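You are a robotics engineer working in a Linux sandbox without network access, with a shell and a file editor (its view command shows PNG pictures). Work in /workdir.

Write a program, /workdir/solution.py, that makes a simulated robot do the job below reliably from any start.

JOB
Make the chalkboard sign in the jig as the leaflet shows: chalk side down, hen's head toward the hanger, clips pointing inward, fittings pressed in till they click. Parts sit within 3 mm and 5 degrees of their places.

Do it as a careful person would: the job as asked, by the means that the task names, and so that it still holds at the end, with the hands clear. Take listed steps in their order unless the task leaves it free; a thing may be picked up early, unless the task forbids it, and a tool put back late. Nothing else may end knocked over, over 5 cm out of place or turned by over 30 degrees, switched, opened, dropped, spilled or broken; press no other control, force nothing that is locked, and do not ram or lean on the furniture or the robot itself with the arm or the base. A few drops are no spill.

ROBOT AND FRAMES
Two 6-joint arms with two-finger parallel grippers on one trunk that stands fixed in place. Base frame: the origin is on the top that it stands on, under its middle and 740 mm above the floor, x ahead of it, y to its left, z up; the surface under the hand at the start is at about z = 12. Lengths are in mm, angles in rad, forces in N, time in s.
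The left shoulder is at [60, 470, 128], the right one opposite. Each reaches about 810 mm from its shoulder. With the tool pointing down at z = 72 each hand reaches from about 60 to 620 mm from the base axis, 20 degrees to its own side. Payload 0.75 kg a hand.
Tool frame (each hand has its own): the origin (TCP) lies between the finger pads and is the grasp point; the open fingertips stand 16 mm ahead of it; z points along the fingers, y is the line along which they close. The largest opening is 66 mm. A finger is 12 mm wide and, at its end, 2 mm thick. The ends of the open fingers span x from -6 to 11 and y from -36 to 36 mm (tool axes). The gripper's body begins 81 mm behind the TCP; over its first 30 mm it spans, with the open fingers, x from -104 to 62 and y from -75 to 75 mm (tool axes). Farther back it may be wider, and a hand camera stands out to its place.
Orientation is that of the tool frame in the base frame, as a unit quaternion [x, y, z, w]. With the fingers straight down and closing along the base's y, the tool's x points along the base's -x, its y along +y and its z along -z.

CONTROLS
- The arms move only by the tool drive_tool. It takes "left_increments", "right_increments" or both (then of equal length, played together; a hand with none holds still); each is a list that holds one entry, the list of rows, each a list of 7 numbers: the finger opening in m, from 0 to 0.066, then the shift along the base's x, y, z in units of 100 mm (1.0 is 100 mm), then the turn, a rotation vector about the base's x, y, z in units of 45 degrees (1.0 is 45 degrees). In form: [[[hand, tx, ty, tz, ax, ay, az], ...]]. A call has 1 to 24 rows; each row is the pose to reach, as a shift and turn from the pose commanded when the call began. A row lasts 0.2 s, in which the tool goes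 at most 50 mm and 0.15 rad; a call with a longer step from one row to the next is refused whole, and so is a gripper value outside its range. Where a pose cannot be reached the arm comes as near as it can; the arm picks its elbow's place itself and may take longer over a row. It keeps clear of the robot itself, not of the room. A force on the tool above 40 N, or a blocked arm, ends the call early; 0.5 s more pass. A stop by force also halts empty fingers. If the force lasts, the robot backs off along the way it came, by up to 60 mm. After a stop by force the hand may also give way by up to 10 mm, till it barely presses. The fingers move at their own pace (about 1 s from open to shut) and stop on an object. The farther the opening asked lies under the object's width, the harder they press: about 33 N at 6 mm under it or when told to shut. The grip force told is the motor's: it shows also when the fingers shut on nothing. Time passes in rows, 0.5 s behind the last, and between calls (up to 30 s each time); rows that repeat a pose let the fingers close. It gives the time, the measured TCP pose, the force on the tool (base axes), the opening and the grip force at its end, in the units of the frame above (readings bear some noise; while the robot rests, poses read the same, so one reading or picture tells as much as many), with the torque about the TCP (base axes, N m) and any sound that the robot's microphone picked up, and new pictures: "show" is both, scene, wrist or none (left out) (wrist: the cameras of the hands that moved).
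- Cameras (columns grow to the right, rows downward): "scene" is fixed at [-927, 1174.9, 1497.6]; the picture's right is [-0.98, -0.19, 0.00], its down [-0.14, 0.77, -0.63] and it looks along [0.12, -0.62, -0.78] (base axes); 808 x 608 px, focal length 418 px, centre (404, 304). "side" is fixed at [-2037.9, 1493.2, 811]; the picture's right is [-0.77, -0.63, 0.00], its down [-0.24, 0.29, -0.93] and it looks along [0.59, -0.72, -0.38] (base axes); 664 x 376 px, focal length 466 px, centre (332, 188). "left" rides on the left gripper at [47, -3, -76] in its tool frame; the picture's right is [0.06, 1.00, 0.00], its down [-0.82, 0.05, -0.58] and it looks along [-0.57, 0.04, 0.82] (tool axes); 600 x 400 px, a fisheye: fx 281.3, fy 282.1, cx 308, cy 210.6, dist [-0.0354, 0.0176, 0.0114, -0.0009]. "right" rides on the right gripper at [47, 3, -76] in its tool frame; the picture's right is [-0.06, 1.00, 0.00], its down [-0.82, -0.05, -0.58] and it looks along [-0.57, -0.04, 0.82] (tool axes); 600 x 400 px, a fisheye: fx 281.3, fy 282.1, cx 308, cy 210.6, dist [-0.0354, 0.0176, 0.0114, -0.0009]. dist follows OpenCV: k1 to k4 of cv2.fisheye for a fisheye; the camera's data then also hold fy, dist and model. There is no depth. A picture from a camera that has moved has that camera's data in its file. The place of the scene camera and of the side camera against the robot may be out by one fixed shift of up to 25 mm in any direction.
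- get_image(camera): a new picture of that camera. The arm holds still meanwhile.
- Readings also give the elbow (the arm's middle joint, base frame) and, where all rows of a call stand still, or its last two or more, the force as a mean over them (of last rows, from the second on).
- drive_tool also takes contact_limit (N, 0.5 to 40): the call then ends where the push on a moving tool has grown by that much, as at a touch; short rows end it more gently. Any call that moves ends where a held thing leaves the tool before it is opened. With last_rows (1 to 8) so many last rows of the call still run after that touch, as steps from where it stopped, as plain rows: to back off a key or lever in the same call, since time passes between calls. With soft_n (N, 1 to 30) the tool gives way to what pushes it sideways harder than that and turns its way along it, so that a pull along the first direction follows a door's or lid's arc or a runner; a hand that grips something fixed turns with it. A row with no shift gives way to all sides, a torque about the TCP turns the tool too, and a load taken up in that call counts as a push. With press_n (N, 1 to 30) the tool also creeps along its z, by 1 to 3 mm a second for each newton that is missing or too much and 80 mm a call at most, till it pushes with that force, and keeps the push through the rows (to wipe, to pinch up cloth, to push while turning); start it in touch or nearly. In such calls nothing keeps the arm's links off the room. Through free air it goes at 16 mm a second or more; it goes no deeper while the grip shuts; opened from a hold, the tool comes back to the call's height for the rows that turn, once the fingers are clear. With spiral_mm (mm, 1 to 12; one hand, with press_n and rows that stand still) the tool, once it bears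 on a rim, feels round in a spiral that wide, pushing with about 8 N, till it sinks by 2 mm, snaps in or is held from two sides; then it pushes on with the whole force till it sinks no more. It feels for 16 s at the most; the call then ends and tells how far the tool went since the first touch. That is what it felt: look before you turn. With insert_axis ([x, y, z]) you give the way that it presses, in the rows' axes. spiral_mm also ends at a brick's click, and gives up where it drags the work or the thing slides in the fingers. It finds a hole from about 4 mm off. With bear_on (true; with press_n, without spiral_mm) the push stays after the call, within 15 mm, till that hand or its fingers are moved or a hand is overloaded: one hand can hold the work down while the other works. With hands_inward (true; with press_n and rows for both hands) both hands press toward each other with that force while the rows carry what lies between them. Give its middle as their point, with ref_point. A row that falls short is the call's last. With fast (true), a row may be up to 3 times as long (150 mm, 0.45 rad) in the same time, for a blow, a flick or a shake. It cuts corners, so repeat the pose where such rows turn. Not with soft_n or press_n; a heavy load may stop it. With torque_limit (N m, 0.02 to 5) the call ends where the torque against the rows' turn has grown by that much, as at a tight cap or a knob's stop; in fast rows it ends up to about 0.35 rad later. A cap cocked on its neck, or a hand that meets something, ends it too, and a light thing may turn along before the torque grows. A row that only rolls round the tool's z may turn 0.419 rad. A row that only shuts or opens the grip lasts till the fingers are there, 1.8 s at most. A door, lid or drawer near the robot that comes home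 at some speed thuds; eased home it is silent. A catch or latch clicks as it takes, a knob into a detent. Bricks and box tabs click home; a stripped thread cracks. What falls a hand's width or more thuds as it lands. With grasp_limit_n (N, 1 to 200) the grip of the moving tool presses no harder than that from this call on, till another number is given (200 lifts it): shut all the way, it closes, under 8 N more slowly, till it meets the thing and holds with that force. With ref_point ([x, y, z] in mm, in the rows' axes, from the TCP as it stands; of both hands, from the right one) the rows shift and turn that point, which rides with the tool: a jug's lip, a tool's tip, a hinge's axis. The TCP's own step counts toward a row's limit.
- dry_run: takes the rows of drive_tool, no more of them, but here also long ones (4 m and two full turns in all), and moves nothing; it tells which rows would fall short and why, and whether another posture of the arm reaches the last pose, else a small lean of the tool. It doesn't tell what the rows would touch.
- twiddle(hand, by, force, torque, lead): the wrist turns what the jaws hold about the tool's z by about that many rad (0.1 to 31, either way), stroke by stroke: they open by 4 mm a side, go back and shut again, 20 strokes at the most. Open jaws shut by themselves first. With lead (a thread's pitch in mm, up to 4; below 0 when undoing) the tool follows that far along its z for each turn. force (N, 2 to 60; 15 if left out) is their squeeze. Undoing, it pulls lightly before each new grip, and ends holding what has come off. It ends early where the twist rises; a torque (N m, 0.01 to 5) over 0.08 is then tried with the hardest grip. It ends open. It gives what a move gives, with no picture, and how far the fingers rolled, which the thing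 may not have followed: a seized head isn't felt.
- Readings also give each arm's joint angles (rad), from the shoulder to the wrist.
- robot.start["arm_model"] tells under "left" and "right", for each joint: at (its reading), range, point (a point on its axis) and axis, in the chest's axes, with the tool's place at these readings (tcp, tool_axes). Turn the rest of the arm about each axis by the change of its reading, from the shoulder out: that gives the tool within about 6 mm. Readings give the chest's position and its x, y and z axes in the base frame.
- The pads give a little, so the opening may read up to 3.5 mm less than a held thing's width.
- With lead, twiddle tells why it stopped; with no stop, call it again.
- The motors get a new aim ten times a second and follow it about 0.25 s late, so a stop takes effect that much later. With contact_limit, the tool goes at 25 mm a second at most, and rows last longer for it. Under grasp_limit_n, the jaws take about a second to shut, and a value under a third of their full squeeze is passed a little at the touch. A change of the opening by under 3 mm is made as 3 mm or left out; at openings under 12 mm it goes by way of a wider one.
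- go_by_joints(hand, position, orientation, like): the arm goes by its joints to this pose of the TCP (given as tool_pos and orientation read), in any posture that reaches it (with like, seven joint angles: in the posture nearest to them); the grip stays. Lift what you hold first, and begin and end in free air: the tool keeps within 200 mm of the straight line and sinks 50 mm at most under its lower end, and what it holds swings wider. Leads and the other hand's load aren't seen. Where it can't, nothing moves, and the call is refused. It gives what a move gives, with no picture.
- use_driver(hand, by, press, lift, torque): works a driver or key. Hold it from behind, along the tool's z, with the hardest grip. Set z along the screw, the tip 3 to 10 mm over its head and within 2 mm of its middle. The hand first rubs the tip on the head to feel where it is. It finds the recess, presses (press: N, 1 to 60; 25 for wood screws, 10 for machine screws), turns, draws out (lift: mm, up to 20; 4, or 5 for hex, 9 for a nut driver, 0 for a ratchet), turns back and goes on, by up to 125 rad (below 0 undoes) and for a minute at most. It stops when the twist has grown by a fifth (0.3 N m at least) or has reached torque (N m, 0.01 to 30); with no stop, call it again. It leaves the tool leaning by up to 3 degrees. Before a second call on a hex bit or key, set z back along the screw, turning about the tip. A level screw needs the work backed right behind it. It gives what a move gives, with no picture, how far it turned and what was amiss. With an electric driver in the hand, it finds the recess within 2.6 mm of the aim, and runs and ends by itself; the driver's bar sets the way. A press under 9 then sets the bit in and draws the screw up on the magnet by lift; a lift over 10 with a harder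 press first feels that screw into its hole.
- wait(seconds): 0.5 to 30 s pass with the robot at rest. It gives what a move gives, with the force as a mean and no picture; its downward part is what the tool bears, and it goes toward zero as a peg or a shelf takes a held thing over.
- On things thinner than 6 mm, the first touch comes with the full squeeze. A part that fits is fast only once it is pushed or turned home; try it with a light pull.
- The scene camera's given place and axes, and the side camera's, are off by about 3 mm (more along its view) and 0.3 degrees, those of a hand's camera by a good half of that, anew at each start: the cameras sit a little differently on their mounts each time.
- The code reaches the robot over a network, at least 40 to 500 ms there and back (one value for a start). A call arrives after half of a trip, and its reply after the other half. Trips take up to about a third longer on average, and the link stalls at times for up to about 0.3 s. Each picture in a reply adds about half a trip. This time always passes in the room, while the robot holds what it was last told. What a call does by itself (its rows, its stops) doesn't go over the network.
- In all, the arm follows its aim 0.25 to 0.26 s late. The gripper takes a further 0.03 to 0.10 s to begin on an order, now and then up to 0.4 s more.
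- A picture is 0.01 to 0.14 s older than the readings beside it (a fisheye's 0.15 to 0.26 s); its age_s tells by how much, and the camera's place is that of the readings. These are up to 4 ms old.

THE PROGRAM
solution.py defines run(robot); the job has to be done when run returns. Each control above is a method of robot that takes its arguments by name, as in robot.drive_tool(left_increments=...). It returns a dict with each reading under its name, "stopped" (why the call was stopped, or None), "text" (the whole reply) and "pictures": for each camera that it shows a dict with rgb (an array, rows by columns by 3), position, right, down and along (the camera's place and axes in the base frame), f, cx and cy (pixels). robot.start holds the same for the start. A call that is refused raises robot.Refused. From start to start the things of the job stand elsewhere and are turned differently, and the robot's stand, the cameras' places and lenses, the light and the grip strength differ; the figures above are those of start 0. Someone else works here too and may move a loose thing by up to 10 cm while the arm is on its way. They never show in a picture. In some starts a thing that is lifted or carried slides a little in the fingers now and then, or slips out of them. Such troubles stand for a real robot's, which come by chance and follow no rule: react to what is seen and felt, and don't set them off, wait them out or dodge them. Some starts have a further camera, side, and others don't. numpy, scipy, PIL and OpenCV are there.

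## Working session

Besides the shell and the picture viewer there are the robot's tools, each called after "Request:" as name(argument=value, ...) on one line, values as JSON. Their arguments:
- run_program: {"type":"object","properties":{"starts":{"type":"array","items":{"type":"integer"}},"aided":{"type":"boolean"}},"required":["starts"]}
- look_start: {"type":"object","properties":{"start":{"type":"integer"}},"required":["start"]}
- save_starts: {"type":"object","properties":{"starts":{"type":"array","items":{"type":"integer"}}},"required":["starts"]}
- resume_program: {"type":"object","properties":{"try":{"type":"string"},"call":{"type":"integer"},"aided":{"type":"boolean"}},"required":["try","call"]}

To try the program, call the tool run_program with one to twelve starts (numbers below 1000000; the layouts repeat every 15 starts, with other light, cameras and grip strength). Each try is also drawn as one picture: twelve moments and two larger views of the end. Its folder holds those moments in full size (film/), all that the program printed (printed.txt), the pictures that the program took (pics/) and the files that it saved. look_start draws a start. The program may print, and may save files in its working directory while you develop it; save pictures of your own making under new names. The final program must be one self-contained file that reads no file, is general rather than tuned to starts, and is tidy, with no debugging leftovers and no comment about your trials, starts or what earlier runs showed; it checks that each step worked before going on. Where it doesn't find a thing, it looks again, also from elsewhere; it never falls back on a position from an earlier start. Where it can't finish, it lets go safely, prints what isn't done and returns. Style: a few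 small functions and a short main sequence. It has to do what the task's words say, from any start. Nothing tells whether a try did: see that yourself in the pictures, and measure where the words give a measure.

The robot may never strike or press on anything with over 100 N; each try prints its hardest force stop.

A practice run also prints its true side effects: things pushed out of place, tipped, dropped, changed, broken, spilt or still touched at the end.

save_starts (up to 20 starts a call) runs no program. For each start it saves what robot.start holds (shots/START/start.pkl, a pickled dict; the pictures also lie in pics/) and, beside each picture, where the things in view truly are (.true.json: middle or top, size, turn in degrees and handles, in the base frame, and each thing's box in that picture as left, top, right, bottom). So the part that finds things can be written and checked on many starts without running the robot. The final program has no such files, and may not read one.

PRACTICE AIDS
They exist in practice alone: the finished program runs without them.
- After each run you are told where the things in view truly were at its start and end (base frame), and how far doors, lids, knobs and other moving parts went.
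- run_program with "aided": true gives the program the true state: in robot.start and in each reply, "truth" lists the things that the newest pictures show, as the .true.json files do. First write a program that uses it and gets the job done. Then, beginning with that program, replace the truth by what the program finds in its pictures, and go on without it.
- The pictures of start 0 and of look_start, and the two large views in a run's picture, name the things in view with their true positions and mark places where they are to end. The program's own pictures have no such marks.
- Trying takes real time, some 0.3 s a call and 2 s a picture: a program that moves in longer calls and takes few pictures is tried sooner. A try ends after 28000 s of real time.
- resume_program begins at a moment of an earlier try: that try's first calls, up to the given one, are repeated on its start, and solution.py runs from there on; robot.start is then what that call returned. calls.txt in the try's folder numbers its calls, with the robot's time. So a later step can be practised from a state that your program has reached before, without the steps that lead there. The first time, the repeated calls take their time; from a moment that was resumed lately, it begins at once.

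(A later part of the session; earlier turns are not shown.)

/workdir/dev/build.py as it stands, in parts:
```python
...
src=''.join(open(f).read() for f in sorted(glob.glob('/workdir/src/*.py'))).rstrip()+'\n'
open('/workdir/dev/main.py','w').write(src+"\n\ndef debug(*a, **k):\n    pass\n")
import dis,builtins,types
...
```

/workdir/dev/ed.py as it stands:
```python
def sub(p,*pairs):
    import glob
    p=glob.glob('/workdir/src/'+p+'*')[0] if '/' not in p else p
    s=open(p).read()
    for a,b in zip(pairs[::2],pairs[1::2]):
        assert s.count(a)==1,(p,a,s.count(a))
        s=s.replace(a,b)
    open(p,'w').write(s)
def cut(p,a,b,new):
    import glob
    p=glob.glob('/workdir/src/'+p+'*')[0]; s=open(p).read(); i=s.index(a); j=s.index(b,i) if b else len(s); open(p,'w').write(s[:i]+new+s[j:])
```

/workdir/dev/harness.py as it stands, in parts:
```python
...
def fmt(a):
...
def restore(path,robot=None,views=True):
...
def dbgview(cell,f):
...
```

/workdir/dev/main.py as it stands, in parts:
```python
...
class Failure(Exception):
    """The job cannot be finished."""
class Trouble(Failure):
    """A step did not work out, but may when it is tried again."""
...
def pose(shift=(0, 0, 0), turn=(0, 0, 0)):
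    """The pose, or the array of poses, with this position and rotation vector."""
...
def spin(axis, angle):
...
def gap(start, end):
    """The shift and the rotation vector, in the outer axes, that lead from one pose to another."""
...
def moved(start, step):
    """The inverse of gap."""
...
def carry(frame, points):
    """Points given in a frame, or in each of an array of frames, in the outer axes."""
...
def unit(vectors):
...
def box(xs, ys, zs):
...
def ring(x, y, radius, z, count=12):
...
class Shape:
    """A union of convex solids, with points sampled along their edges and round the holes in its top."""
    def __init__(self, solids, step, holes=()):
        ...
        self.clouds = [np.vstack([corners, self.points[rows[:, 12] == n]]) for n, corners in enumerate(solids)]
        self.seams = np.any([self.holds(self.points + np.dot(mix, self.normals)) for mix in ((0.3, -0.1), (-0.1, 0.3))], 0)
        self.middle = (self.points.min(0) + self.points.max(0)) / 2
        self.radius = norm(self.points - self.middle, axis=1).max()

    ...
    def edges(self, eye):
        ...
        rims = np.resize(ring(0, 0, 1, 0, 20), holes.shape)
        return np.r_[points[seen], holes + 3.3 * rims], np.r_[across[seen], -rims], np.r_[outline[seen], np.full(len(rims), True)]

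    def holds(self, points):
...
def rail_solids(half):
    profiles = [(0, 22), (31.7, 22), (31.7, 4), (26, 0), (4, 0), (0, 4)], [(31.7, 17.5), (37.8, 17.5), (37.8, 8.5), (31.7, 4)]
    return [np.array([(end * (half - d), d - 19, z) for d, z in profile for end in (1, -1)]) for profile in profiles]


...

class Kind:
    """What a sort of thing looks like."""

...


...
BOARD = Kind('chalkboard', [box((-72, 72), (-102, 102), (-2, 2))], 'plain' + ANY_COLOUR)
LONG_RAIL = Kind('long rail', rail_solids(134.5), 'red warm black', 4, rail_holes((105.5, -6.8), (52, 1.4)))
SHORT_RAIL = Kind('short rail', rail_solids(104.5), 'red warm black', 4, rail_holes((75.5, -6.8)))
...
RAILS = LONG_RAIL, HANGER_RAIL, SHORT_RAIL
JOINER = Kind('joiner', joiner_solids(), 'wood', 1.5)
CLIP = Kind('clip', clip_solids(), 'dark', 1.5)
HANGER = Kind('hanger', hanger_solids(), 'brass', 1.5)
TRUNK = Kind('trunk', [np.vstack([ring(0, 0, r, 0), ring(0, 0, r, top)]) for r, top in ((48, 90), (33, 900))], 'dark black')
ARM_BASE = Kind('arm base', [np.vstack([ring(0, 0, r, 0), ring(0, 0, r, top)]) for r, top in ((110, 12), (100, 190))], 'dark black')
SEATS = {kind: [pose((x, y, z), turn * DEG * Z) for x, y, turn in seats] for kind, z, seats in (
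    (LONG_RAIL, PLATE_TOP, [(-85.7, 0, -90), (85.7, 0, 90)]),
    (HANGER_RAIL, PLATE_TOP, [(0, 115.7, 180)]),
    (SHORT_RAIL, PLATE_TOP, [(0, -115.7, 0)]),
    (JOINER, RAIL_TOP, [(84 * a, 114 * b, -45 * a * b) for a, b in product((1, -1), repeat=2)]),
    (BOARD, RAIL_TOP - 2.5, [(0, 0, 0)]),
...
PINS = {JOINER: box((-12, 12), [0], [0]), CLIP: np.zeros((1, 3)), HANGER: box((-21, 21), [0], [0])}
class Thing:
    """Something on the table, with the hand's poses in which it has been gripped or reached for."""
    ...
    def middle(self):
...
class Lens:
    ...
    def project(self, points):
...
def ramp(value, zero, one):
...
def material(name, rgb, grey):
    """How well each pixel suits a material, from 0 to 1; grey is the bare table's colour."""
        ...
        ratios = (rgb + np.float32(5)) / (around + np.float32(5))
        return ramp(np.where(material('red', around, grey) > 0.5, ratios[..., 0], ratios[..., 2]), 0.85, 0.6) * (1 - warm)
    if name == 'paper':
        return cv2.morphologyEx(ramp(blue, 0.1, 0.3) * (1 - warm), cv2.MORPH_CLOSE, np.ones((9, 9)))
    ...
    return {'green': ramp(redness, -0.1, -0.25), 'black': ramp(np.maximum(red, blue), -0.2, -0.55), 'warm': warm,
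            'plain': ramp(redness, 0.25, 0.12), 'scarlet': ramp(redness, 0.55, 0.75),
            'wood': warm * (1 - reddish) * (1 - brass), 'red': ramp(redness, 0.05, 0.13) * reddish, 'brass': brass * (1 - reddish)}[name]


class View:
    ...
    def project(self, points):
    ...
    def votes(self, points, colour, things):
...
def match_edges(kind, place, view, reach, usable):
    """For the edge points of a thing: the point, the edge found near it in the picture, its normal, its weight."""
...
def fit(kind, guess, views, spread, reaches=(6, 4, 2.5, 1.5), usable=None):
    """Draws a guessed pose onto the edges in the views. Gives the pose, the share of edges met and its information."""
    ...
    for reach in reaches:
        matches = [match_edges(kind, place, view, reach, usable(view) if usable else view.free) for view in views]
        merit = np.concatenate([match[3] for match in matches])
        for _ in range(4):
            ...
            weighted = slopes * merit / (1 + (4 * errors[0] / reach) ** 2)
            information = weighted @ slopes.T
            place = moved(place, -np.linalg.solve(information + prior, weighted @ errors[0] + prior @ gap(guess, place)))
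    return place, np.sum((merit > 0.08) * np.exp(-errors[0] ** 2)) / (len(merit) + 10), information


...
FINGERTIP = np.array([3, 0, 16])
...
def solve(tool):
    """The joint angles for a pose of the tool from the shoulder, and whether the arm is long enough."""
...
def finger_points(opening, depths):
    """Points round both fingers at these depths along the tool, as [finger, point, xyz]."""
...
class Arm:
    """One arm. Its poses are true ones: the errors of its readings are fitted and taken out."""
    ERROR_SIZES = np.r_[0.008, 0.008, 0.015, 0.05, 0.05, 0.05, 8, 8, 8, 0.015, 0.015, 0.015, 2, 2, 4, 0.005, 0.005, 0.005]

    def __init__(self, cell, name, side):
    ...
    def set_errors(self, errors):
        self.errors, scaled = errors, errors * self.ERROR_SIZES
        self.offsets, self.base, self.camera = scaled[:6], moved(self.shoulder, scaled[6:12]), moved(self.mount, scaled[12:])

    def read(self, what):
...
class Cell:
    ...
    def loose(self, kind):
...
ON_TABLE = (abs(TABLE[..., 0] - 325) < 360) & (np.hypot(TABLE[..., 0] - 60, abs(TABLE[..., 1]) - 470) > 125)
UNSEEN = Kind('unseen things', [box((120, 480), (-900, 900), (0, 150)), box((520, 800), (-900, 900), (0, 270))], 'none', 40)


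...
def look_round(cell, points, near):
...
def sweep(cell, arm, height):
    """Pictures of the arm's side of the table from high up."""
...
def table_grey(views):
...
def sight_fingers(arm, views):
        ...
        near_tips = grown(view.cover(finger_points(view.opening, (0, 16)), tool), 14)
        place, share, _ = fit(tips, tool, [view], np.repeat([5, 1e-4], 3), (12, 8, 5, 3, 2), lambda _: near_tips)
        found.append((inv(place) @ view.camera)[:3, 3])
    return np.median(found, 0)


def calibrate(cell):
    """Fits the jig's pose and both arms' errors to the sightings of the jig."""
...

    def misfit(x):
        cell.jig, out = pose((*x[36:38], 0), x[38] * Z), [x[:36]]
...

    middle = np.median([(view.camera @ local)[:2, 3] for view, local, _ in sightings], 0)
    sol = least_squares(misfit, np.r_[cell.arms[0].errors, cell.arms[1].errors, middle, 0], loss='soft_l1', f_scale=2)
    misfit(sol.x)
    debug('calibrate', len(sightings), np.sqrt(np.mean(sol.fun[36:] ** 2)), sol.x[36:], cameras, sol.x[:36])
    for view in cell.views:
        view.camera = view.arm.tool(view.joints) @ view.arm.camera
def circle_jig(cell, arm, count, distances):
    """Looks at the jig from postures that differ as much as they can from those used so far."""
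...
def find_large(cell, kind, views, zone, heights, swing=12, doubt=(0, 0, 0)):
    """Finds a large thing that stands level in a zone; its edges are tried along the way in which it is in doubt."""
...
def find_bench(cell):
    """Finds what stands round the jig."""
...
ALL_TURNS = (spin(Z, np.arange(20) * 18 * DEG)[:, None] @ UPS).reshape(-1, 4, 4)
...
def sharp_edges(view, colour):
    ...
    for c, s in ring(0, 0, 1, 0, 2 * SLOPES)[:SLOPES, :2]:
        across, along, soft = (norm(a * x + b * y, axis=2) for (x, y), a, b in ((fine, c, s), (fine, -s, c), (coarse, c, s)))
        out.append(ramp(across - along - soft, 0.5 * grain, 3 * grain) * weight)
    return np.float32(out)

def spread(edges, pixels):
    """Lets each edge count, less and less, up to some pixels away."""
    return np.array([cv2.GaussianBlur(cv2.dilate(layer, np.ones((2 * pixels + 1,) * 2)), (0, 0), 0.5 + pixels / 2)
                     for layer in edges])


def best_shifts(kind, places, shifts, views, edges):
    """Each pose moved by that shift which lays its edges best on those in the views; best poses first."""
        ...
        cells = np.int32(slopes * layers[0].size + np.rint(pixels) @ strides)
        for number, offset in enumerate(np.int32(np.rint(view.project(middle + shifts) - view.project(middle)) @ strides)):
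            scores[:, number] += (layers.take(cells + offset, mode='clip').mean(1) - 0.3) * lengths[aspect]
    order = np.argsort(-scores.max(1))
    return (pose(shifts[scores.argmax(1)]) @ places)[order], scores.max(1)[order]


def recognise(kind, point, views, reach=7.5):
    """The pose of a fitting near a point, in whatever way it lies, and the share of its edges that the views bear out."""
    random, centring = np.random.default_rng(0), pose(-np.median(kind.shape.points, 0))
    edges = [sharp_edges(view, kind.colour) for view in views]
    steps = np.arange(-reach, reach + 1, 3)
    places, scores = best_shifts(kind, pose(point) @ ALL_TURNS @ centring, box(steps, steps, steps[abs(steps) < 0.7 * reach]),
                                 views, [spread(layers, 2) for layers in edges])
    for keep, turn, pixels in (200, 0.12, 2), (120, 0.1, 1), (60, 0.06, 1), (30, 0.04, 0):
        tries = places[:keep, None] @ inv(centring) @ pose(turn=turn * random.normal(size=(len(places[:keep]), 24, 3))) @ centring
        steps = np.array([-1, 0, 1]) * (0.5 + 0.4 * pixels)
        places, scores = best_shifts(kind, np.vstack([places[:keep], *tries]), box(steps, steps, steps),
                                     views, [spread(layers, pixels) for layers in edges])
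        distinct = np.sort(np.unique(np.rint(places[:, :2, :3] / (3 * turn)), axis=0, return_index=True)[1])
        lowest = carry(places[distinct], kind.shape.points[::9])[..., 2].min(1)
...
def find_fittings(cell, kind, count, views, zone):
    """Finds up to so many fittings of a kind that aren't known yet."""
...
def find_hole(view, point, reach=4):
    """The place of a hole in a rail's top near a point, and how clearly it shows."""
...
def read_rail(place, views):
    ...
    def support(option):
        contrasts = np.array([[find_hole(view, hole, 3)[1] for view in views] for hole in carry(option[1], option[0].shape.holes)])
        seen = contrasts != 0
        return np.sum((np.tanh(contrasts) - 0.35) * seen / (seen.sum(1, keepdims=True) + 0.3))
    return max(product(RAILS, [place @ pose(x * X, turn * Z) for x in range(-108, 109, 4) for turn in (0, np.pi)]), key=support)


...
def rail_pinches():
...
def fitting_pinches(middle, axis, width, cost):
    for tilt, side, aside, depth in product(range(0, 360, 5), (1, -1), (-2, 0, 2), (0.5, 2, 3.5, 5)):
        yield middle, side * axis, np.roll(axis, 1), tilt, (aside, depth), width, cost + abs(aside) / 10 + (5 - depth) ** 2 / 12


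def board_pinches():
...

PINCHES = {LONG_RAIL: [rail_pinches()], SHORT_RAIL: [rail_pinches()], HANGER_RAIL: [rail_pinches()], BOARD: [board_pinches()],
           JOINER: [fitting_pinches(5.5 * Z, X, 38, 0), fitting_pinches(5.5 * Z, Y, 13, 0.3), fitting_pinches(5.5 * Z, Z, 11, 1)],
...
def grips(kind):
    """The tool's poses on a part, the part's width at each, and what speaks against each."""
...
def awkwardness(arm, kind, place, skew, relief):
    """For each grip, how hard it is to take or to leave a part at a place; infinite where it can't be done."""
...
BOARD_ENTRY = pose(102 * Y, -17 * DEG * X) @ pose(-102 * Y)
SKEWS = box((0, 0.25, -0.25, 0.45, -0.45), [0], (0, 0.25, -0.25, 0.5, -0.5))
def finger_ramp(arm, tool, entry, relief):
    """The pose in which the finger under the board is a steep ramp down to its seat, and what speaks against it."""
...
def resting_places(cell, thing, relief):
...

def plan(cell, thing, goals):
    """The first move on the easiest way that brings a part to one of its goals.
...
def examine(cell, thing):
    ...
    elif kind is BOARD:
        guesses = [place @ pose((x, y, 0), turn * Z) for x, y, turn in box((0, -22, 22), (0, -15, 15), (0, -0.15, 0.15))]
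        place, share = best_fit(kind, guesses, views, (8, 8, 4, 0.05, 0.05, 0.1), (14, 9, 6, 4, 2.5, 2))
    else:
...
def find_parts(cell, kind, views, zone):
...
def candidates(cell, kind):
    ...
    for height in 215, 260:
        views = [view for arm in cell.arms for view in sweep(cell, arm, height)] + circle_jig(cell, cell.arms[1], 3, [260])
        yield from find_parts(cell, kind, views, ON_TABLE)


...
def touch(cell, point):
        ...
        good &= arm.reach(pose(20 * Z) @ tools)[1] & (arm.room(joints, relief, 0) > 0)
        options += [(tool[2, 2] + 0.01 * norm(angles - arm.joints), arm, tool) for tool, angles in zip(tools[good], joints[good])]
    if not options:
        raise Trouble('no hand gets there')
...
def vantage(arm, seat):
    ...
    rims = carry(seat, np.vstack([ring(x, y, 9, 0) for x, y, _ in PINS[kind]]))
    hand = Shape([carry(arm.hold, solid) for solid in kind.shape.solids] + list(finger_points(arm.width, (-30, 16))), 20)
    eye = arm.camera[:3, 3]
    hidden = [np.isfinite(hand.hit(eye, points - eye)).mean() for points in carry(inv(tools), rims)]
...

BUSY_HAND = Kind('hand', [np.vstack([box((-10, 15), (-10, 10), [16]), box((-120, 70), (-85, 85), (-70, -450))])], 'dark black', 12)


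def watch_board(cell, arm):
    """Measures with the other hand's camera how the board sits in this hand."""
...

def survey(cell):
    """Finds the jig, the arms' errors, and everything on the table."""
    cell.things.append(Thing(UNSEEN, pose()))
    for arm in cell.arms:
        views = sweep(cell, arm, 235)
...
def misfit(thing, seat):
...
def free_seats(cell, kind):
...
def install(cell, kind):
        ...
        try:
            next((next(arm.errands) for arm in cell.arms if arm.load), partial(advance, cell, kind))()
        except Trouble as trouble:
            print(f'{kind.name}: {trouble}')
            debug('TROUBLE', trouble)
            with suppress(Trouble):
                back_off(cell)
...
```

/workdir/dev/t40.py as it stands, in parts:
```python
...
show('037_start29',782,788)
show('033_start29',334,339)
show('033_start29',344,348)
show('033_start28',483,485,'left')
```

```bash
cd /workdir && cp -r src /tmp/src_before && cp dev/main.py /tmp/main_before.py && cat > /tmp/e.py <<'E'
import sys; sys.path.insert(0,'/workdir/dev')
from ed import *
sub('a_','''        self.seams = np.any([self.holds(self.points + np.dot(mix, self.normals)) for mix in ((0.3, -0.1), (-0.1, 0.3))], 0)
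''','''        beside = [self.points + np.dot(mix, self.normals) for mix in ((0.3, -0.1), (-0.1, 0.3))]
        self.seams = self.holds(beside[0]) | self.holds(beside[1])
''','''        return np.r_[points[seen], holes + 3.3 * rims], np.r_[across[seen], -rims], np.r_[outline[seen], np.full(len(rims), True)]
''','''        return (np.r_[points[seen], holes + 3.3 * rims], np.r_[across[seen], -rims],
                np.r_[outline[seen], np.full(len(rims), True)])
''')
sub('b_','''    profiles = [(0, 22), (31.7, 22), (31.7, 4), (26, 0), (4, 0), (0, 4)], [(31.7, 17.5), (37.8, 17.5), (37.8, 8.5), (31.7, 4)]
    return [np.array([(end * (half - d), d - 19, z) for d, z in profile for end in (1, -1)]) for profile in profiles]
''','''    body = (0, 22), (31.7, 22), (31.7, 4), (26, 0), (4, 0), (0, 4)
    ledge = (31.7, 17.5), (37.8, 17.5), (37.8, 8.5), (31.7, 4)
    return [np.array([(end * (half - d), d - 19, z) for d, z in part for end in (1, -1)]) for part in (body, ledge)]
''','''class Kind:
''','''def column(radius, height):
    return np.vstack([ring(0, 0, radius, 0), ring(0, 0, radius, height)])


class Kind:
''','''[np.vstack([ring(0, 0, r, 0), ring(0, 0, r, top)]) for r, top in ((48, 90), (33, 900))]''','''[pillar(48, 90), pillar(33, 900)]''',
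'''[np.vstack([ring(0, 0, r, 0), ring(0, 0, r, top)]) for r, top in ((110, 12), (100, 190))], 'dark black')
''','''[pillar(110, 12), pillar(100, 190)], 'dark black')
BUSY_HAND = Kind('hand', [np.vstack([box((-10, 15), (-10, 10), [16]), box((-120, 70), (-85, 85), (-70, -450))])],
                 'dark black', 12)

# The parts' poses in the jig, in the leaflet's order, and the roots of the fittings' pins.
''','def column(','def pillar(')
cut('j_','BUSY_HAND = Kind','def watch_board','')
sub('d_','''        return ramp(np.where(material('red', around, grey) > 0.5, ratios[..., 0], ratios[..., 2]), 0.85, 0.6) * (1 - warm)
''','''        on_rail = material('red', around, grey) > 0.5
        return ramp(np.where(on_rail, ratios[..., 0], ratios[..., 2]), 0.85, 0.6) * (1 - warm)
''','''            'plain': ramp(redness, 0.25, 0.12), 'scarlet': ramp(redness, 0.55, 0.75),
            'wood': warm * (1 - reddish) * (1 - brass), 'red': ramp(redness, 0.05, 0.13) * reddish, 'brass': brass * (1 - reddish)}[name]
''','''            'plain': ramp(redness, 0.25, 0.12), 'scarlet': ramp(redness, 0.55, 0.75), 'brass': brass * (1 - reddish),
            'wood': warm * (1 - reddish) * (1 - brass), 'red': ramp(redness, 0.05, 0.13) * reddish}[name]
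''','''            information = weighted @ slopes.T
            place = moved(place, -np.linalg.solve(information + prior, weighted @ errors[0] + prior @ gap(guess, place)))
''','''            information, gradient = weighted @ slopes.T, weighted @ errors[0] + prior @ gap(guess, place)
            place = moved(place, -np.linalg.solve(information + prior, gradient))
''')
sub('e_','''    ERROR_SIZES = np.r_[0.008, 0.008, 0.015, 0.05, 0.05, 0.05, 8, 8, 8, 0.015, 0.015, 0.015, 2, 2, 4, 0.005, 0.005, 0.005]
''','''    ERROR_SIZES = np.array([[0.008, 0.008, 0.015, 0.05, 0.05, 0.05],  # the joints' zeros
                            [8, 8, 8, 0.015, 0.015, 0.015],  # the shoulder's pose
                            [2, 2, 4, 0.005, 0.005, 0.005]])  # the camera's pose
''','''        self.errors, scaled = errors, errors * self.ERROR_SIZES
        self.offsets, self.base, self.camera = scaled[:6], moved(self.shoulder, scaled[6:12]), moved(self.mount, scaled[12:])
''','''        self.offsets, base, camera = errors.reshape(3, 6) * self.ERROR_SIZES
        self.errors, self.base, self.camera = errors, moved(self.shoulder, base), moved(self.mount, camera)
''')
sub('f_','''box((520, 800), (-900, 900), (0, 270))], 'none', 40)''','''box((520, 800), (-900, 900), (0, 270))],
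              'none', 40)''','''        place, share, _ = fit(tips, tool, [view], np.repeat([5, 1e-4], 3), (12, 8, 5, 3, 2), lambda _: near_tips)
''','''        place = fit(tips, tool, [view], np.repeat([5, 1e-4], 3), (12, 8, 5, 3, 2), near_tips)[0]
''','''    def misfit(x):''','''    def residuals(x):''','''    sol = least_squares(misfit, np.r_[cell.arms[0].errors, cell.arms[1].errors, middle, 0], loss='soft_l1', f_scale=2)
    misfit(sol.x)
    debug('calibrate', len(sightings), np.sqrt(np.mean(sol.fun[36:] ** 2)), sol.x[36:], cameras, sol.x[:36])
''','''    guess = np.r_[cell.arms[0].errors, cell.arms[1].errors, middle, 0]
    best = least_squares(residuals, guess, loss='soft_l1', f_scale=2).x
    debug('calibrate', len(sightings), np.sqrt(np.mean(residuals(best)[36:] ** 2)), best[36:], cameras, best[:36])
    adopt(best)
''','''    def residuals(x):
        cell.jig, out = pose((*x[36:38], 0), x[38] * Z), [x[:36]]
        for arm, errors, camera, (joints, local, weights) in zip(cell.arms, x[:36].reshape(2, 18), cameras, groups):
            arm.set_errors(errors)
''','''    def adopt(values):
        cell.jig = pose((*values[36:38], 0), values[38] * Z)
        for arm, errors in zip(cell.arms, values[:36].reshape(2, 18)):
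            arm.set_errors(errors)

    def residuals(values):
        adopt(values)
        out = [values[:36]]
        for arm, camera, (joints, local, weights) in zip(cell.arms, cameras, groups):
''')
sub('d_','''        matches = [match_edges(kind, place, view, reach, usable(view) if usable else view.free) for view in views]
''','''        matches = [match_edges(kind, place, view, reach, view.free if usable is None else usable) for view in views]
''')
sub('g_','''        across, along, soft = (norm(a * x + b * y, axis=2) for (x, y), a, b in ((fine, c, s), (fine, -s, c), (coarse, c, s)))
''','''        across, soft = (norm(c * x + s * y, axis=2) for x, y in (fine, coarse))
        along = norm(c * fine[1] - s * fine[0], axis=2)
''','''        for number, offset in enumerate(np.int32(np.rint(view.project(middle + shifts) - view.project(middle)) @ strides)):
''','''        offsets = np.int32(np.rint(view.project(middle + shifts) - view.project(middle)) @ strides)
        for number, offset in enumerate(offsets):
''','''    """The pose of a fitting near a point, in whatever way it lies, and the share of its edges that the views bear out."""
''','''    """The pose of a fitting near a point, in whatever way it lies, and the share of its edges that are met."""
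''','''    places, scores = best_shifts(kind, pose(point) @ ALL_TURNS @ centring, box(steps, steps, steps[abs(steps) < 0.7 * reach]),
                                 views, [spread(layers, 2) for layers in edges])
''','''    shifts = box(steps, steps, steps[abs(steps) < 0.7 * reach])
    places = best_shifts(kind, pose(point) @ ALL_TURNS @ centring, shifts, views, widened(edges, 2))
''','''        tries = places[:keep, None] @ inv(centring) @ pose(turn=turn * random.normal(size=(len(places[:keep]), 24, 3))) @ centring
        steps = np.array([-1, 0, 1]) * (0.5 + 0.4 * pixels)
        places, scores = best_shifts(kind, np.vstack([places[:keep], *tries]), box(steps, steps, steps),
                                     views, [spread(layers, pixels) for layers in edges])
''','''        places, steps = places[:keep], np.array([-1, 0, 1]) * (0.5 + 0.4 * pixels)
        nudges = inv(centring) @ pose(turn=turn * random.normal(size=(len(places), 24, 3))) @ centring
        places = np.vstack([places, *(places[:, None] @ nudges)])
        places = best_shifts(kind, places, box(steps, steps, steps), views, widened(edges, pixels))
''','''    order = np.argsort(-scores.max(1))
    return (pose(shifts[scores.argmax(1)]) @ places)[order], scores.max(1)[order]
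''','''    return (pose(shifts[scores.argmax(1)]) @ places)[np.argsort(-scores.max(1))]
''','''def spread(edges, pixels):
    """Lets each edge count, less and less, up to some pixels away."""
    return np.array([cv2.GaussianBlur(cv2.dilate(layer, np.ones((2 * pixels + 1,) * 2)), (0, 0), 0.5 + pixels / 2)
                     for layer in edges])
''','''def widened(edges, pixels):
    """Lets each edge of each view count, less and less, up to some pixels away."""
    square = np.ones((2 * pixels + 1,) * 2)
    return np.array([[cv2.GaussianBlur(cv2.dilate(layer, square), (0, 0), 0.5 + pixels / 2) for layer in layers]
                     for layers in edges])
''','''        contrasts = np.array([[find_hole(view, hole, 3)[1] for view in views] for hole in carry(option[1], option[0].shape.holes)])
''','''        holes = carry(option[1], option[0].shape.holes)
        contrasts = np.array([[find_hole(view, hole, 3)[1] for view in views] for hole in holes])
''','''    return max(product(RAILS, [place @ pose(x * X, turn * Z) for x in range(-108, 109, 4) for turn in (0, np.pi)]), key=support)
''','''    places = [place @ pose(x * X, turn * Z) for x in range(-108, 109, 4) for turn in (0, np.pi)]
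    return max(product(RAILS, places), key=support)
''')
sub('h_','''        yield middle, side * axis, np.roll(axis, 1), tilt, (aside, depth), width, cost + abs(aside) / 10 + (5 - depth) ** 2 / 12
''','''        looseness = abs(aside) / 10 + (5 - depth) ** 2 / 12
        yield middle, side * axis, np.roll(axis, 1), tilt, (aside, depth), width, cost + looseness
''')
cut('h_','PINCHES = {','@cache','''PINCHES = {**{kind: [rail_pinches()] for kind in RAILS}, BOARD: [board_pinches()],
           JOINER: [fitting_pinches(5.5 * Z, X, 38, 0), fitting_pinches(5.5 * Z, Y, 13, 0.3),
                    fitting_pinches(5.5 * Z, Z, 11, 1)],
           CLIP: [fitting_pinches(6.5 * Z, X, 14, 0), fitting_pinches(8.5 * Z, Y, 16, 0),
                  fitting_pinches(1.5 * Z, Z, 23, 1), fitting_pinches((0, 18, 1.5), Z, 3, 1)],
           HANGER: [fitting_pinches(5.5 * Z, X, 54, 0), fitting_pinches(9.7 * Z, Z, 3, 1),
                    *(fitting_pinches((x, 0, 5.5), Y, 12, 1) for x in (21, -21))]}


''')
cut('h_','def plan(cell',None,'''def ease_of_fitting(cell, kind, goal, relief, wanted):
    """For each arm and each wanted grip, what speaks against fitting a part that is held so."""
    tools, costs = grips(kind)[0], np.zeros(wanted.shape)
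    if kind in PINS:
        costs += 6 * ramp(tools[:, 2, :3] @ unit(cell.arms[0].camera[:3, 3] - FINGERTIP), 0.75, 0.3)
    if kind is BOARD:
        for side, grip in np.argwhere(wanted):
            costs[side, grip] = finger_ramp(cell.arms[side], goal @ tools[grip], goal, relief)[1]
    return costs


def plan(cell, thing, goals):
    """The first move on the easiest way that brings a part to one of its goals.

    Gives the arm, the grip, how the hand is turned askew of that grip in a tight spot, and the target;
    or None if there is no way. The costs are tabled by skew, target, arm and grip."""
    kind, relief, targets = thing.kind, cell.relief(thing), list(goals)
    tools, effort = grips(kind)[0], grips(kind)[2] + 1.5
    stale = sum(np.exp(-norm(gap(thing.place @ tools, tool) / np.repeat([10, 0.3], 3), axis=1) ** 2)
                for tool in thing.tried)

    def costs(place, skew=SKEWS[0]):
        return np.array([awkwardness(arm, kind, place, skew, relief) for arm in cell.arms])

    starts, onward = costs(thing.place)[None] + effort + stale, np.array([costs(goal) for goal in goals])
    onward += ease_of_fitting(cell, kind, goals[0], relief, np.isfinite(starts[0] + onward[0]))
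    if (starts + onward).min() > 4.5 and kind is not BOARD:
        places, risks = zip(*resting_places(cell, thing, relief))
        targets += places
        there, last = np.array([costs(place) for place in places]), onward
        for _ in range(3):
            rest = risks + (there + effort + onward.min(0)).min((1, 2))
            onward = np.vstack([last, there + rest[:, None, None]])
        if kind in PINS:
            starts = np.array([costs(thing.place, skew) + effort + stale + 5 * norm(skew) for skew in SKEWS])
    totals = np.float32(starts)[:, None] + np.float32(onward)
    totals[1:, :len(goals)] = np.inf
    if np.isinf(totals.min()):
        return None
    skew, target, side, grip = np.unravel_index(totals.argmin(), totals.shape)
    debug('plan', thing.kind.name, totals.min(), starts.min(), target, len(goals), side, grips(thing.kind)[1][grip], grips(thing.kind)[2][grip], 'lean', [np.degrees(np.arccos(-(p @ tools[grip])[2, 2])) for p in (thing.place, targets[target])], SKEWS[skew], targets[target])
    return cell.arms[side], grip, SKEWS[skew], targets[target]


''')
sub('h_','def ease_of_fitting(','def hindrance(','onward += ease_of_fitting(','onward += hindrance(')
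sub('i_','''        guesses = [place @ pose((x, y, 0), turn * Z) for x, y, turn in box((0, -22, 22), (0, -15, 15), (0, -0.15, 0.15))]
''','''        slides = box((0, -22, 22), (0, -15, 15), (0, -0.15, 0.15))
        guesses = [place @ pose((x, y, 0), turn * Z) for x, y, turn in slides]
''','''        views = [view for arm in cell.arms for view in sweep(cell, arm, height)] + circle_jig(cell, cell.arms[1], 3, [260])
        yield from find_parts(cell, kind, views, ON_TABLE)
''','''        views = [view for arm in cell.arms for view in sweep(cell, arm, height)]
        yield from find_parts(cell, kind, views + circle_jig(cell, cell.arms[1], 3, [260]), ON_TABLE)
''','''        options += [(tool[2, 2] + 0.01 * norm(angles - arm.joints), arm, tool) for tool, angles in zip(tools[good], joints[good])]
''','''        costs = tools[:, 2, 2] + 0.01 * norm(joints - arm.joints, axis=1)
        options += zip(costs[good], repeat(arm), tools[good])
''')
sub('j_','''    hand = Shape([carry(arm.hold, solid) for solid in kind.shape.solids] + list(finger_points(arm.width, (-30, 16))), 20)
''','''    hand = Shape([*finger_points(arm.width, (-30, 16))] + [carry(arm.hold, solid) for solid in kind.shape.solids], 20)
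''')
cut('j_','def survey(cell):','def misfit(','''def survey(cell, height):
    """Finds the jig, the arms' errors, and everything on the table."""
    cell.things = [thing for thing in cell.things if thing.kind in (TRUNK, ARM_BASE)] + [Thing(UNSEEN, pose())]
    for arm in cell.arms:
        views = sweep(cell, arm, height)
        arm.grey = table_grey(views)
        cell.views += views
    calibrate(cell)
    for arm in cell.arms[::-1]:
        cell.views += circle_jig(cell, arm, 5, (290, 340))
    calibrate(cell)
    cell.things.pop()
    find_bench(cell)
    for kind in LONG_RAIL, LONG_RAIL, SHORT_RAIL, SHORT_RAIL:
        find_large(cell, kind, cell.views, ON_TABLE, [17], 180)
    for kind in JOINER, HANGER, CLIP:
        cell.things += find_fittings(cell, kind, len(SEATS[kind]), cell.views, ON_TABLE)


def find_hen(cell):
    """Finds the hen's red head on the board: that side is to lie up, and the hanger goes to that end of the jig."""
    board = cell.loose(BOARD)[0]
    for _ in range(2):
        face = carry(board.place, box(range(-64, 65, 4), range(-92, 93, 4), [2]))[None]
        for view in look_round(cell, [carry(board.place, 90 * Z) - 30 * Z] * 3, 160):
            head = face[view.votes(face, 'scarlet', cell.things) > 0.5]
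            debug('hen', len(head), head.mean(0))
            if len(head) > 10 and carry(inv(board.place), view.camera[:3, 3])[2] > 0:
                cell.jig = cell.jig @ spin(Z, np.pi * (head[:, 1].mean() < board.middle[1]))
                return
        board.place = board.place @ spin(Y, np.pi)
    raise Trouble('the hen is not in sight')


def get_bearings(cell):
    """Looks the table over, from another height each time, till all that the job starts from is known."""
    for height in 235, 265, 215:
        try:
            survey(cell, height)
            debug('CHECKPOINT', cell)
            return find_hen(cell)
        except Trouble as trouble:
            print(f'Looking again, as {trouble}.')
    raise Failure('the jig or the chalkboard cannot be made out')


''')
sub('j_','''        survey(cell)
        debug('CHECKPOINT', cell)
        find_hen(cell)
''','''        get_bearings(cell)
''','''        try:
            next((next(arm.errands) for arm in cell.arms if arm.load), partial(advance, cell, kind))()
        except Trouble as trouble:
            print(f'{kind.name}: {trouble}')
''','''        step = next((next(arm.errands) for arm in cell.arms if arm.load), partial(advance, cell, kind))
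        try:
            step()
        except (Trouble, ValueError) as trouble:
            print(f'Trying the {kind.name} again: {trouble}.')
''')
E
python3 /tmp/e.py && python3 dev/build.py && awk 'length>120' dev/final.py; cat dev/t38.py | head -40
```

```text
from harness import *
loud(); u=np.repeat([1,DEG],3)
for d,n in (('032_start20',395),('032_start21',490),('032_start23',360),('032_start22',500),('032_start25',431),('031_start18',350)):
    f=min(glob.glob(f'runs/{d}/n*.pkl'),key=lambda f:abs(int(f.split('/n')[-1][:-4])-n)); cell,_=restore(f)
    b=[t for t in cell.things if t.kind is BOARD][0]; b.tried=[]; seat=cell.jig@SEATS[BOARD][0]
    seat=min([seat,seat@spin(Z,np.pi)],key=lambda s:misfit(b,s)); e=seat@BOARD_ENTRY; t0=time.time()
    arm,g,_,_=plan(cell,b,[e]); T=e@grips(BOARD)[0][g]; R,c=finger_ramp(arm,T,e,cell.relief(b))
    print(d,fmt(grips(BOARD)[0][g]),arm.reach(T)[0],arm.reach(R)[0],gap(T,R)[3:]/DEG,c,time.time()-t0)
M.debug=lambda *a,**k:print('  ',*map(fmt,a))
for d,n,ns,kind in (('032_start21',507,(513,515),BOARD),('032_start24',517,(520,522),CLIP)):
    f=min(glob.glob(f'runs/{d}/n*.pkl'),key=lambda f:abs(int(f.split('/n')[-1][:-4])-n)); cell,_=restore(f)
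    it=[dbgview(cell,f'runs/{d}/dbg/{k:04d}_examine.pkl') for k in ns]; views=[i[0] for i in it]; t=cell.loose(kind)[-1]
    if kind is BOARD: t.place=pose(35*Z)@cell.arms[1].errand.args[2]
    M.look_round=lambda *a:views; t0=time.time(); examine(cell,t); print(time.time()-t0)
```

```bash
cd /workdir && cat > dev/t42.py <<'E'
from harness import *
import harness
src=open('/tmp/main_before.py').read()
def old(name):
    i=src.index('def %s('%name); j=src.index('\n\n\n',i); ns=vars(M).copy(); ns.update(O); exec(src[i:j],ns); O[name]=ns[name]; return ns[name]
O={}
oplan=old('plan'); old('spread'); old('best_shifts'); orec=old('recognise')
for d,n in (('033_start27',267),('033_start27',428),('033_start28',411),('033_start29',76)):
    cell,_=restore(f'/workdir/runs/{d}/n{n}.pkl')
    for kind in (LONG_RAIL,JOINER,BOARD,CLIP,HANGER):
        for t in cell.loose(kind)[:1]:
            goals=free_seats(cell,kind)
            if kind is BOARD: goals=[min(goals,key=lambda s:misfit(t,s))@BOARD_ENTRY]
            a,b=plan(cell,t,goals),oplan(cell,t,goals)
            print(d,n,kind.name,a[0] is b[0],a[1],b[1],np.allclose(a[2],b[2]),np.allclose(a[3],b[3]))
cell,_=restore('/workdir/runs/033_start27/n526.pkl')
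it=[dbgview(cell,f) for f in sorted(glob.glob('/workdir/runs/033_start27/dbg/05[23]?_examine.pkl'))]; views=[i[0] for i in it]; t=it[0][1][0]
print(fmt(recognise(CLIP,t.middle,views)),fmt(orec(CLIP,t.middle,views)))
E
cd dev && python3 t42.py; cd ..; cat solution.py
```

```text
033_start27 267 joiner True 2682 2682 True True
033_start27 267 chalkboard True 12 12 True True
033_start27 267 clip True 3774 3774 True True
033_start27 267 hanger True 646 646 True True
033_start27 428 clip True 2033 2033 True True
033_start27 428 hanger True 646 646 True True
033_start28 411 chalkboard True 161 161 True True
033_start28 411 clip True 1994 1994 True True
033_start29 76 long rail True 84 84 True True
033_start29 76 joiner True 451 451 True True
033_start29 76 chalkboard True 136 136 True True
033_start29 76 clip True 3799 3799 True True
033_start29 76 hanger True 1447 1447 True True
(<[151.7  -1.8   5.8] [-92.5  83.  177.3]> 0.64) (<[151.7  -1.8   5.8] [-92.5  83.  177.3]> 0.64)
import sys; sys.path.insert(0,'/workdir/dev')
import harness
def run(robot):
    harness.M.run(harness.Rec(robot))
```

Request:
run_program(starts=[30,31,36,39,38,33])

```text
start 30: the program ran to its end; ended at 2247 s after 694 calls; force stops 0; side effects: none; picture: runs/038_start30/film.png
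truly, at the start (base frame, mm): long rail middle [203.0, 437.0, 11.0], turned 91.0 degrees; short rail middle [560.0, 491.0, 11.0], turned -105.0 degrees; long rail middle [344.0, 469.0, 11.0], turned -78.0 degrees; hanger rail middle [465.0, 405.0, 11.0], turned -87.0 degrees; hen chalkboard middle [475.0, -185.0, 78.0], turned -90.0 degrees; bow tie joiner middle [168.0, 118.0, 11.0], turned 172.0 degrees; bow tie joiner middle [201.0, -307.0, 11.0], turned 153.0 degrees; bow tie joiner middle [102.0, -245.0, 11.0], turned 72.0 degrees; bow tie joiner middle [394.0, -370.0, 11.0], turned 75.0 degrees; retaining clip middle [170.0, -176.0, 7.0], turned 88.0 degrees; retaining clip middle [427.0, -246.0, 7.0], turned -25.0 degrees; retaining clip middle [425.0, -169.0, 7.0], turned -53.0 degrees; retaining clip middle [600.0, -115.0, 7.0], turned 79.0 degrees; picture hanger middle [491.0, -48.0, 11.0], turned -172.0 degrees; leaflet middle [634.0, 130.0, 133.0], turned -90.0 degrees; orange pumpkin slat middle [305.0, -413.0, 78.0], turned 0.0 degrees
truly, at the end (base frame, mm): long rail middle [264.0, 130.0, 23.0], turned -90.0 degrees; short rail middle [350.0, 14.0, 23.0], turned 0.0 degrees; long rail middle [436.0, 130.0, 23.0], turned 90.0 degrees; hanger rail middle [349.0, 246.0, 23.0], turned 180.0 degrees; hen chalkboard middle [350.0, 131.0, 32.0], turned -90.0 degrees; bow tie joiner middle [434.0, 244.0, 35.0], turned -91.0 degrees; bow tie joiner middle [265.0, 244.0, 35.0], turned 180.0 degrees; bow tie joiner middle [434.0, 16.0, 35.0], turned -1.0 degrees; retaining clip middle [274.0, 182.0, 36.0], turned -90.0 degrees; retaining clip middle [426.0, 182.0, 36.0], turned 90.0 degrees; retaining clip middle [426.0, 78.0, 36.0], turned 90.0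 degrees; picture hanger middle [349.0, 251.0, 35.0], turned 0.0 degrees; orange pumpkin slat middle [305.0, -495.0, 78.0], turned 0.0 degrees; cream pumpkin slat middle [305.0, -536.0, 78.0], turned 0.0 degrees; cream pumpkin slat middle [305.0, -454.0, 78.0], turned 0.0 degrees; orange pumpkin slat middle [305.0, -577.0, 78.0], turned 0.0 degrees

start 31: the program ran to its end; ended at 1971 s after 620 calls; force stops 0; side effects: none; picture: runs/038_start31/film.png
truly, at the start (base frame, mm): long rail middle [172.0, 251.0, 11.0], turned 88.0 degrees; short rail middle [257.0, 324.0, 11.0], turned -102.0 degrees; long rail middle [401.0, 362.0, 11.0], turned -92.0 degrees; hanger rail middle [481.0, 297.0, 11.0], turned 94.0 degrees; hen chalkboard middle [475.0, -285.0, 78.0], turned -90.0 degrees; bow tie joiner middle [429.0, -226.0, 11.0], turned -67.0 degrees; bow tie joiner middle [433.0, -449.0, 11.0], turned 129.0 degrees; bow tie joiner middle [184.0, -20.0, 11.0], turned -64.0 degrees; bow tie joiner middle [599.0, -338.0, 11.0], turned -136.0 degrees; retaining clip middle [276.0, -463.0, 7.0], turned -176.0 degrees; retaining clip middle [108.0, -235.0, 7.0], turned 66.0 degrees; retaining clip middle [631.0, -239.0, 7.0], turned -141.0 degrees; picture hanger middle [420.0, -304.0, 13.0], turned -16.0 degrees; orange pumpkin slat middle [305.0, -513.0, 78.0], turned 0.0 degrees; leaflet middle [634.0, 30.0, 133.0], turned -90.0 degrees; cream pumpkin slat middle [305.0, -554.0, 78.0], turned 0.0 degrees
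truly, at the end (base frame, mm): long rail middle [436.0, 29.0, 23.0], turned 90.0 degrees; short rail middle [350.0, -86.0, 23.0], turned 0.0 degrees; long rail middle [264.0, 30.0, 23.0], turned -90.0 degrees; hanger rail middle [349.0, 146.0, 23.0], turned 180.0 degrees; hen chalkboard middle [349.0, 31.0, 32.0], turned -90.0 degrees; bow tie joiner middle [266.0, -84.0, 35.0], turned 91.0 degrees; bow tie joiner middle [265.0, 144.0, 35.0], turned 1.0 degrees; bow tie joiner middle [433.0, 143.0, 35.0], turned -91.0 degrees; bow tie joiner middle [434.0, -84.0, 35.0], turned -2.0 degrees; retaining clip middle [274.0, 82.0, 36.0], turned -90.0 degrees; retaining clip middle [426.0, 81.0, 36.0], turned 90.0 degrees; retaining clip middle [426.0, -23.0, 36.0], turned 90.0 degrees; retaining clip middle [274.0, -22.0, 36.0], turned -90.0 degrees; picture hanger middle [349.0, 151.0, 35.0], turned -180.0 degrees; orange pumpkin slat middle [305.0, -513.0, 78.0], turned 0.0 degrees; cream pumpkin slat middle [305.0, -554.0, 78.0], turned 0.0 degrees

start 36: the program ran to its end; ended at 2047 s after 717 calls; force stops 0; side effects: none; picture: runs/038_start36/film.png
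truly, at the start (base frame, mm): long rail middle [211.0, 491.0, 11.0], turned -96.0 degrees; short rail middle [300.0, 436.0, 11.0], turned -82.0 degrees; long rail middle [390.0, 439.0, 11.0], turned -88.0 degrees; hanger rail middle [570.0, 495.0, 11.0], turned 123.0 degrees; hen chalkboard middle [475.0, -185.0, 78.0], turned -90.0 degrees; bow tie joiner middle [119.0, 22.0, 11.0], turned -143.0 degrees; bow tie joiner middle [418.0, -223.0, 11.0], turned 0.0 degrees; bow tie joiner middle [424.0, -135.0, 11.0], turned 139.0 degrees; bow tie joiner middle [346.0, -330.0, 7.0], turned 115.0 degrees; retaining clip middle [544.0, -100.0, 7.0], turned 108.0 degrees; retaining clip middle [136.0, -324.0, 7.0], turned 132.0 degrees; leaflet middle [599.0, 152.0, 133.0], turned -87.0 degrees; orange pumpkin slat middle [305.0, -413.0, 78.0], turned 0.0 degrees; cream pumpkin slat middle [305.0, -454.0, 78.0], turned 0.0 degrees
truly, at the end (base frame, mm): long rail middle [264.0, 130.0, 23.0], turned -90.0 degrees; short rail middle [350.0, 14.0, 23.0], turned 0.0 degrees; long rail middle [436.0, 130.0, 23.0], turned 90.0 degrees; hanger rail middle [349.0, 246.0, 23.0], turned 180.0 degrees; hen chalkboard middle [349.0, 131.0, 32.0], turned -90.0 degrees; bow tie joiner middle [265.0, 244.0, 35.0], turned -179.0 degrees; bow tie joiner middle [434.0, 16.0, 35.0], turned 178.0 degrees; bow tie joiner middle [434.0, 244.0, 35.0], turned -89.0 degrees; retaining clip middle [274.0, 182.0, 36.0], turned -90.0 degrees; retaining clip middle [426.0, 182.0, 36.0], turned 90.0 degrees; retaining clip middle [426.0, 78.0, 36.0], turned 90.0 degrees; picture hanger middle [349.0, 251.0, 35.0], turned 0.0 degrees; orange pumpkin slat middle [305.0, -495.0, 78.0], turned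 0.0 degrees; cream pumpkin slat middle [305.0, -536.0, 78.0], turned 0.0 degrees; cream pumpkin slat middle [305.0, -454.0, 78.0], turned 0.0 degrees; orange pumpkin slat middle [305.0, -577.0, 78.0], turned 0.0 degrees
Trying the long rail again: the long rail is not where it was.

start 39: the program ran to its end; ended at 4620 s after 1921 calls; force stops 0; side effects: none; picture: runs/038_start39/film.png
truly, at the start (base frame, mm): long rail middle [59.0, 222.0, 11.0], turned 64.0 degrees; short rail middle [223.0, 301.0, 11.0], turned -110.0 degrees; long rail middle [387.0, 355.0, 11.0], turned -90.0 degrees; hanger rail middle [444.0, 305.0, 11.0], turned -91.0 degrees; hen chalkboard middle [475.0, -285.0, 78.0], turned -90.0 degrees; bow tie joiner middle [212.0, -141.0, 11.0], turned -53.0 degrees; bow tie joiner middle [118.0, -280.0, 11.0], turned 77.0 degrees; bow tie joiner middle [392.0, -427.0, 13.0], turned -138.0 degrees; bow tie joiner middle [191.0, -402.0, 11.0], turned -120.0 degrees; retaining clip middle [276.0, -141.0, 7.0], turned 160.0 degrees; retaining clip middle [32.0, -111.0, 7.0], turned 65.0 degrees; retaining clip middle [455.0, -157.0, 12.0], turned -150.0 degrees; retaining clip middle [413.0, -275.0, 7.0], turned 147.0 degrees; picture hanger middle [270.0, -463.0, 11.0], turned -43.0 degrees; leaflet middle [593.0, 81.0, 133.0], turned -92.0 degrees; orange pumpkin slat middle [305.0, -513.0, 78.0], turned 0.0 degrees
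truly, at the end (base frame, mm): long rail middle [263.0, 30.0, 28.0], turned -91.0 degrees; short rail middle [355.0, -86.0, 23.0], turned 0.0 degrees; long rail middle [459.0, 2.0, 32.0], turned 100.0 degrees; hanger rail middle [351.0, 146.0, 24.0], turned 180.0 degrees; hen chalkboard middle [475.0, -285.0, 78.0], turned -90.0 degrees; bow tie joiner middle [264.0, -84.0, 45.0], turned -88.0 degrees; bow tie joiner middle [118.0, -280.0, 11.0], turned 77.0 degrees; bow tie joiner middle [435.0, 144.0, 35.0], turned -89.0 degrees; bow tie joiner middle [267.0, 145.0, 35.0], turned 1.0 degrees; retaining clip middle [276.0, -141.0, 7.0], turned 160.0 degrees; retaining clip middle [32.0, -111.0, 7.0], turned 65.0 degrees; retaining clip middle [455.0, -157.0, 12.0], turned -150.0 degrees; retaining clip middle [413.0, -275.0, 7.0], turned 147.0 degrees; picture hanger middle [270.0, -463.0, 11.0], turned -43.0 degrees; orange pumpkin slat middle [305.0, -513.0, 78.0], turned 0.0 degrees; cream pumpkin slat middle [305.0, -554.0, 78.0], turned 0.0 degrees
Trying the joiner again: the joiner is not where it was.
Trying the joiner again: the fingers do not get round the joiner.
Trying the joiner again: the fingers did not shut on the joiner as they should.
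Not finished, as a joiner does not go into its place. Still to be fitted: joiner, chalkboard, clip, hanger.

start 38: the program ran to its end; ended at 1961 s after 694 calls; force stops 0; side effects: none; picture: runs/038_start38/film.png
truly, at the start (base frame, mm): long rail middle [205.0, 519.0, 11.0], turned -88.0 degrees; short rail middle [359.0, 516.0, 11.0], turned -98.0 degrees; long rail middle [511.0, 547.0, 11.0], turned -61.0 degrees; hanger rail middle [6.0, 249.0, 11.0], turned 66.0 degrees; hen chalkboard middle [425.0, -135.0, 78.0], turned -90.0 degrees; bow tie joiner middle [51.0, -115.0, 11.0], turned -102.0 degrees; bow tie joiner middle [154.0, 18.0, 11.0], turned -21.0 degrees; bow tie joiner middle [386.0, -25.0, 11.0], turned 86.0 degrees; bow tie joiner middle [64.0, -331.0, 11.0], turned -10.0 degrees; retaining clip middle [122.0, 175.0, 7.0], turned -95.0 degrees; retaining clip middle [87.0, 124.0, 7.0], turned 5.0 degrees; retaining clip middle [420.0, -296.0, 7.0], turned -169.0 degrees; retaining clip middle [380.0, -169.0, 7.0], turned 4.0 degrees; picture hanger middle [503.0, -247.0, 11.0], turned -145.0 degrees; threaded post middle [375.0, -500.0, 83.0], turned -90.0 degrees; orange pumpkin slat middle [256.0, -451.0, 78.0], turned 0.0 degrees
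truly, at the end (base frame, mm): long rail middle [386.0, 180.0, 23.0], turned 90.0 degrees; short rail middle [300.0, 64.0, 23.0], turned 0.0 degrees; long rail middle [214.0, 181.0, 23.0], turned -90.0 degrees; hanger rail middle [299.0, 296.0, 23.0], turned 180.0 degrees; hen chalkboard middle [300.0, 181.0, 32.0], turned -90.0 degrees; bow tie joiner middle [384.0, 294.0, 35.0], turned 90.0 degrees; bow tie joiner middle [384.0, 66.0, 35.0], turned 1.0 degrees; bow tie joiner middle [215.0, 294.0, 35.0], turned 179.0 degrees; bow tie joiner middle [216.0, 67.0, 35.0], turned 91.0 degrees; retaining clip middle [376.0, 232.0, 36.0], turned 90.0 degrees; retaining clip middle [224.0, 233.0, 36.0], turned -90.0 degrees; picture hanger middle [299.0, 301.0, 35.0], turned -1.0 degrees; threaded post middle [375.0, -500.0, 83.0], turned -90.0 degrees; cream pumpkin slat middle [255.0, -486.0, 78.0], turned 0.0 degrees; orange pumpkin slat middle [255.0, -527.0, 78.0], turned 0.0 degrees; orange pumpkin slat middle [256.0, -451.0, 78.0], turned 0.0 degrees

start 33: the program ran to its end; ended at 2725 s after 1074 calls; force stops 0; side effects: none; picture: runs/038_start33/film.png
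truly, at the start (base frame, mm): long rail middle [46.0, 235.0, 11.0], turned 57.0 degrees; short rail middle [237.0, 401.0, 11.0], turned 86.0 degrees; long rail middle [331.0, 379.0, 11.0], turned -89.0 degrees; hanger rail middle [507.0, 340.0, 11.0], turned 12.0 degrees; hen chalkboard middle [425.0, -285.0, 78.0], turned -90.0 degrees; bow tie joiner middle [340.0, -142.0, 15.0], turned -114.0 degrees; bow tie joiner middle [90.0, -300.0, 11.0], turned 42.0 degrees; bow tie joiner middle [472.0, -324.0, 11.0], turned -29.0 degrees; bow tie joiner middle [132.0, -20.0, 11.0], turned -140.0 degrees; retaining clip middle [562.0, -263.0, 7.0], turned -76.0 degrees; retaining clip middle [366.0, -365.0, 7.0], turned -156.0 degrees; retaining clip middle [490.0, -202.0, 7.0], turned 81.0 degrees; retaining clip middle [155.0, -350.0, 7.0], turned 76.0 degrees; picture hanger middle [64.0, -208.0, 11.0], turned -39.0 degrees; leaflet middle [566.0, 44.0, 133.0], turned -87.0 degrees; orange pumpkin slat middle [255.0, -513.0, 78.0], turned 0.0 degrees
truly, at the end (base frame, mm): long rail middle [214.0, 30.0, 23.0], turned -90.0 degrees; short rail middle [300.0, -86.0, 23.0], turned 0.0 degrees; long rail middle [386.0, 29.0, 23.0], turned 90.0 degrees; hanger rail middle [300.0, 146.0, 23.0], turned 180.0 degrees; hen chalkboard middle [300.0, 31.0, 32.0], turned -90.0 degrees; bow tie joiner middle [384.0, -84.0, 35.0], turned -1.0 degrees; bow tie joiner middle [216.0, -84.0, 35.0], turned 89.0 degrees; bow tie joiner middle [216.0, 144.0, 35.0], turned -180.0 degrees; bow tie joiner middle [384.0, 143.0, 35.0], turned -90.0 degrees; retaining clip middle [376.0, 82.0, 36.0], turned 89.0 degrees; retaining clip middle [224.0, -22.0, 36.0], turned -90.0 degrees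; retaining clip middle [376.0, -22.0, 36.0], turned 89.0 degrees; retaining clip middle [224.0, 82.0, 36.0], turned -90.0 degrees; picture hanger middle [300.0, 151.0, 35.0], turned 0.0 degrees; orange pumpkin slat middle [255.0, -513.0, 78.0], turned 0.0 degrees; cream pumpkin slat middle [255.0, -554.0, 78.0], turned 0.0 degrees
```

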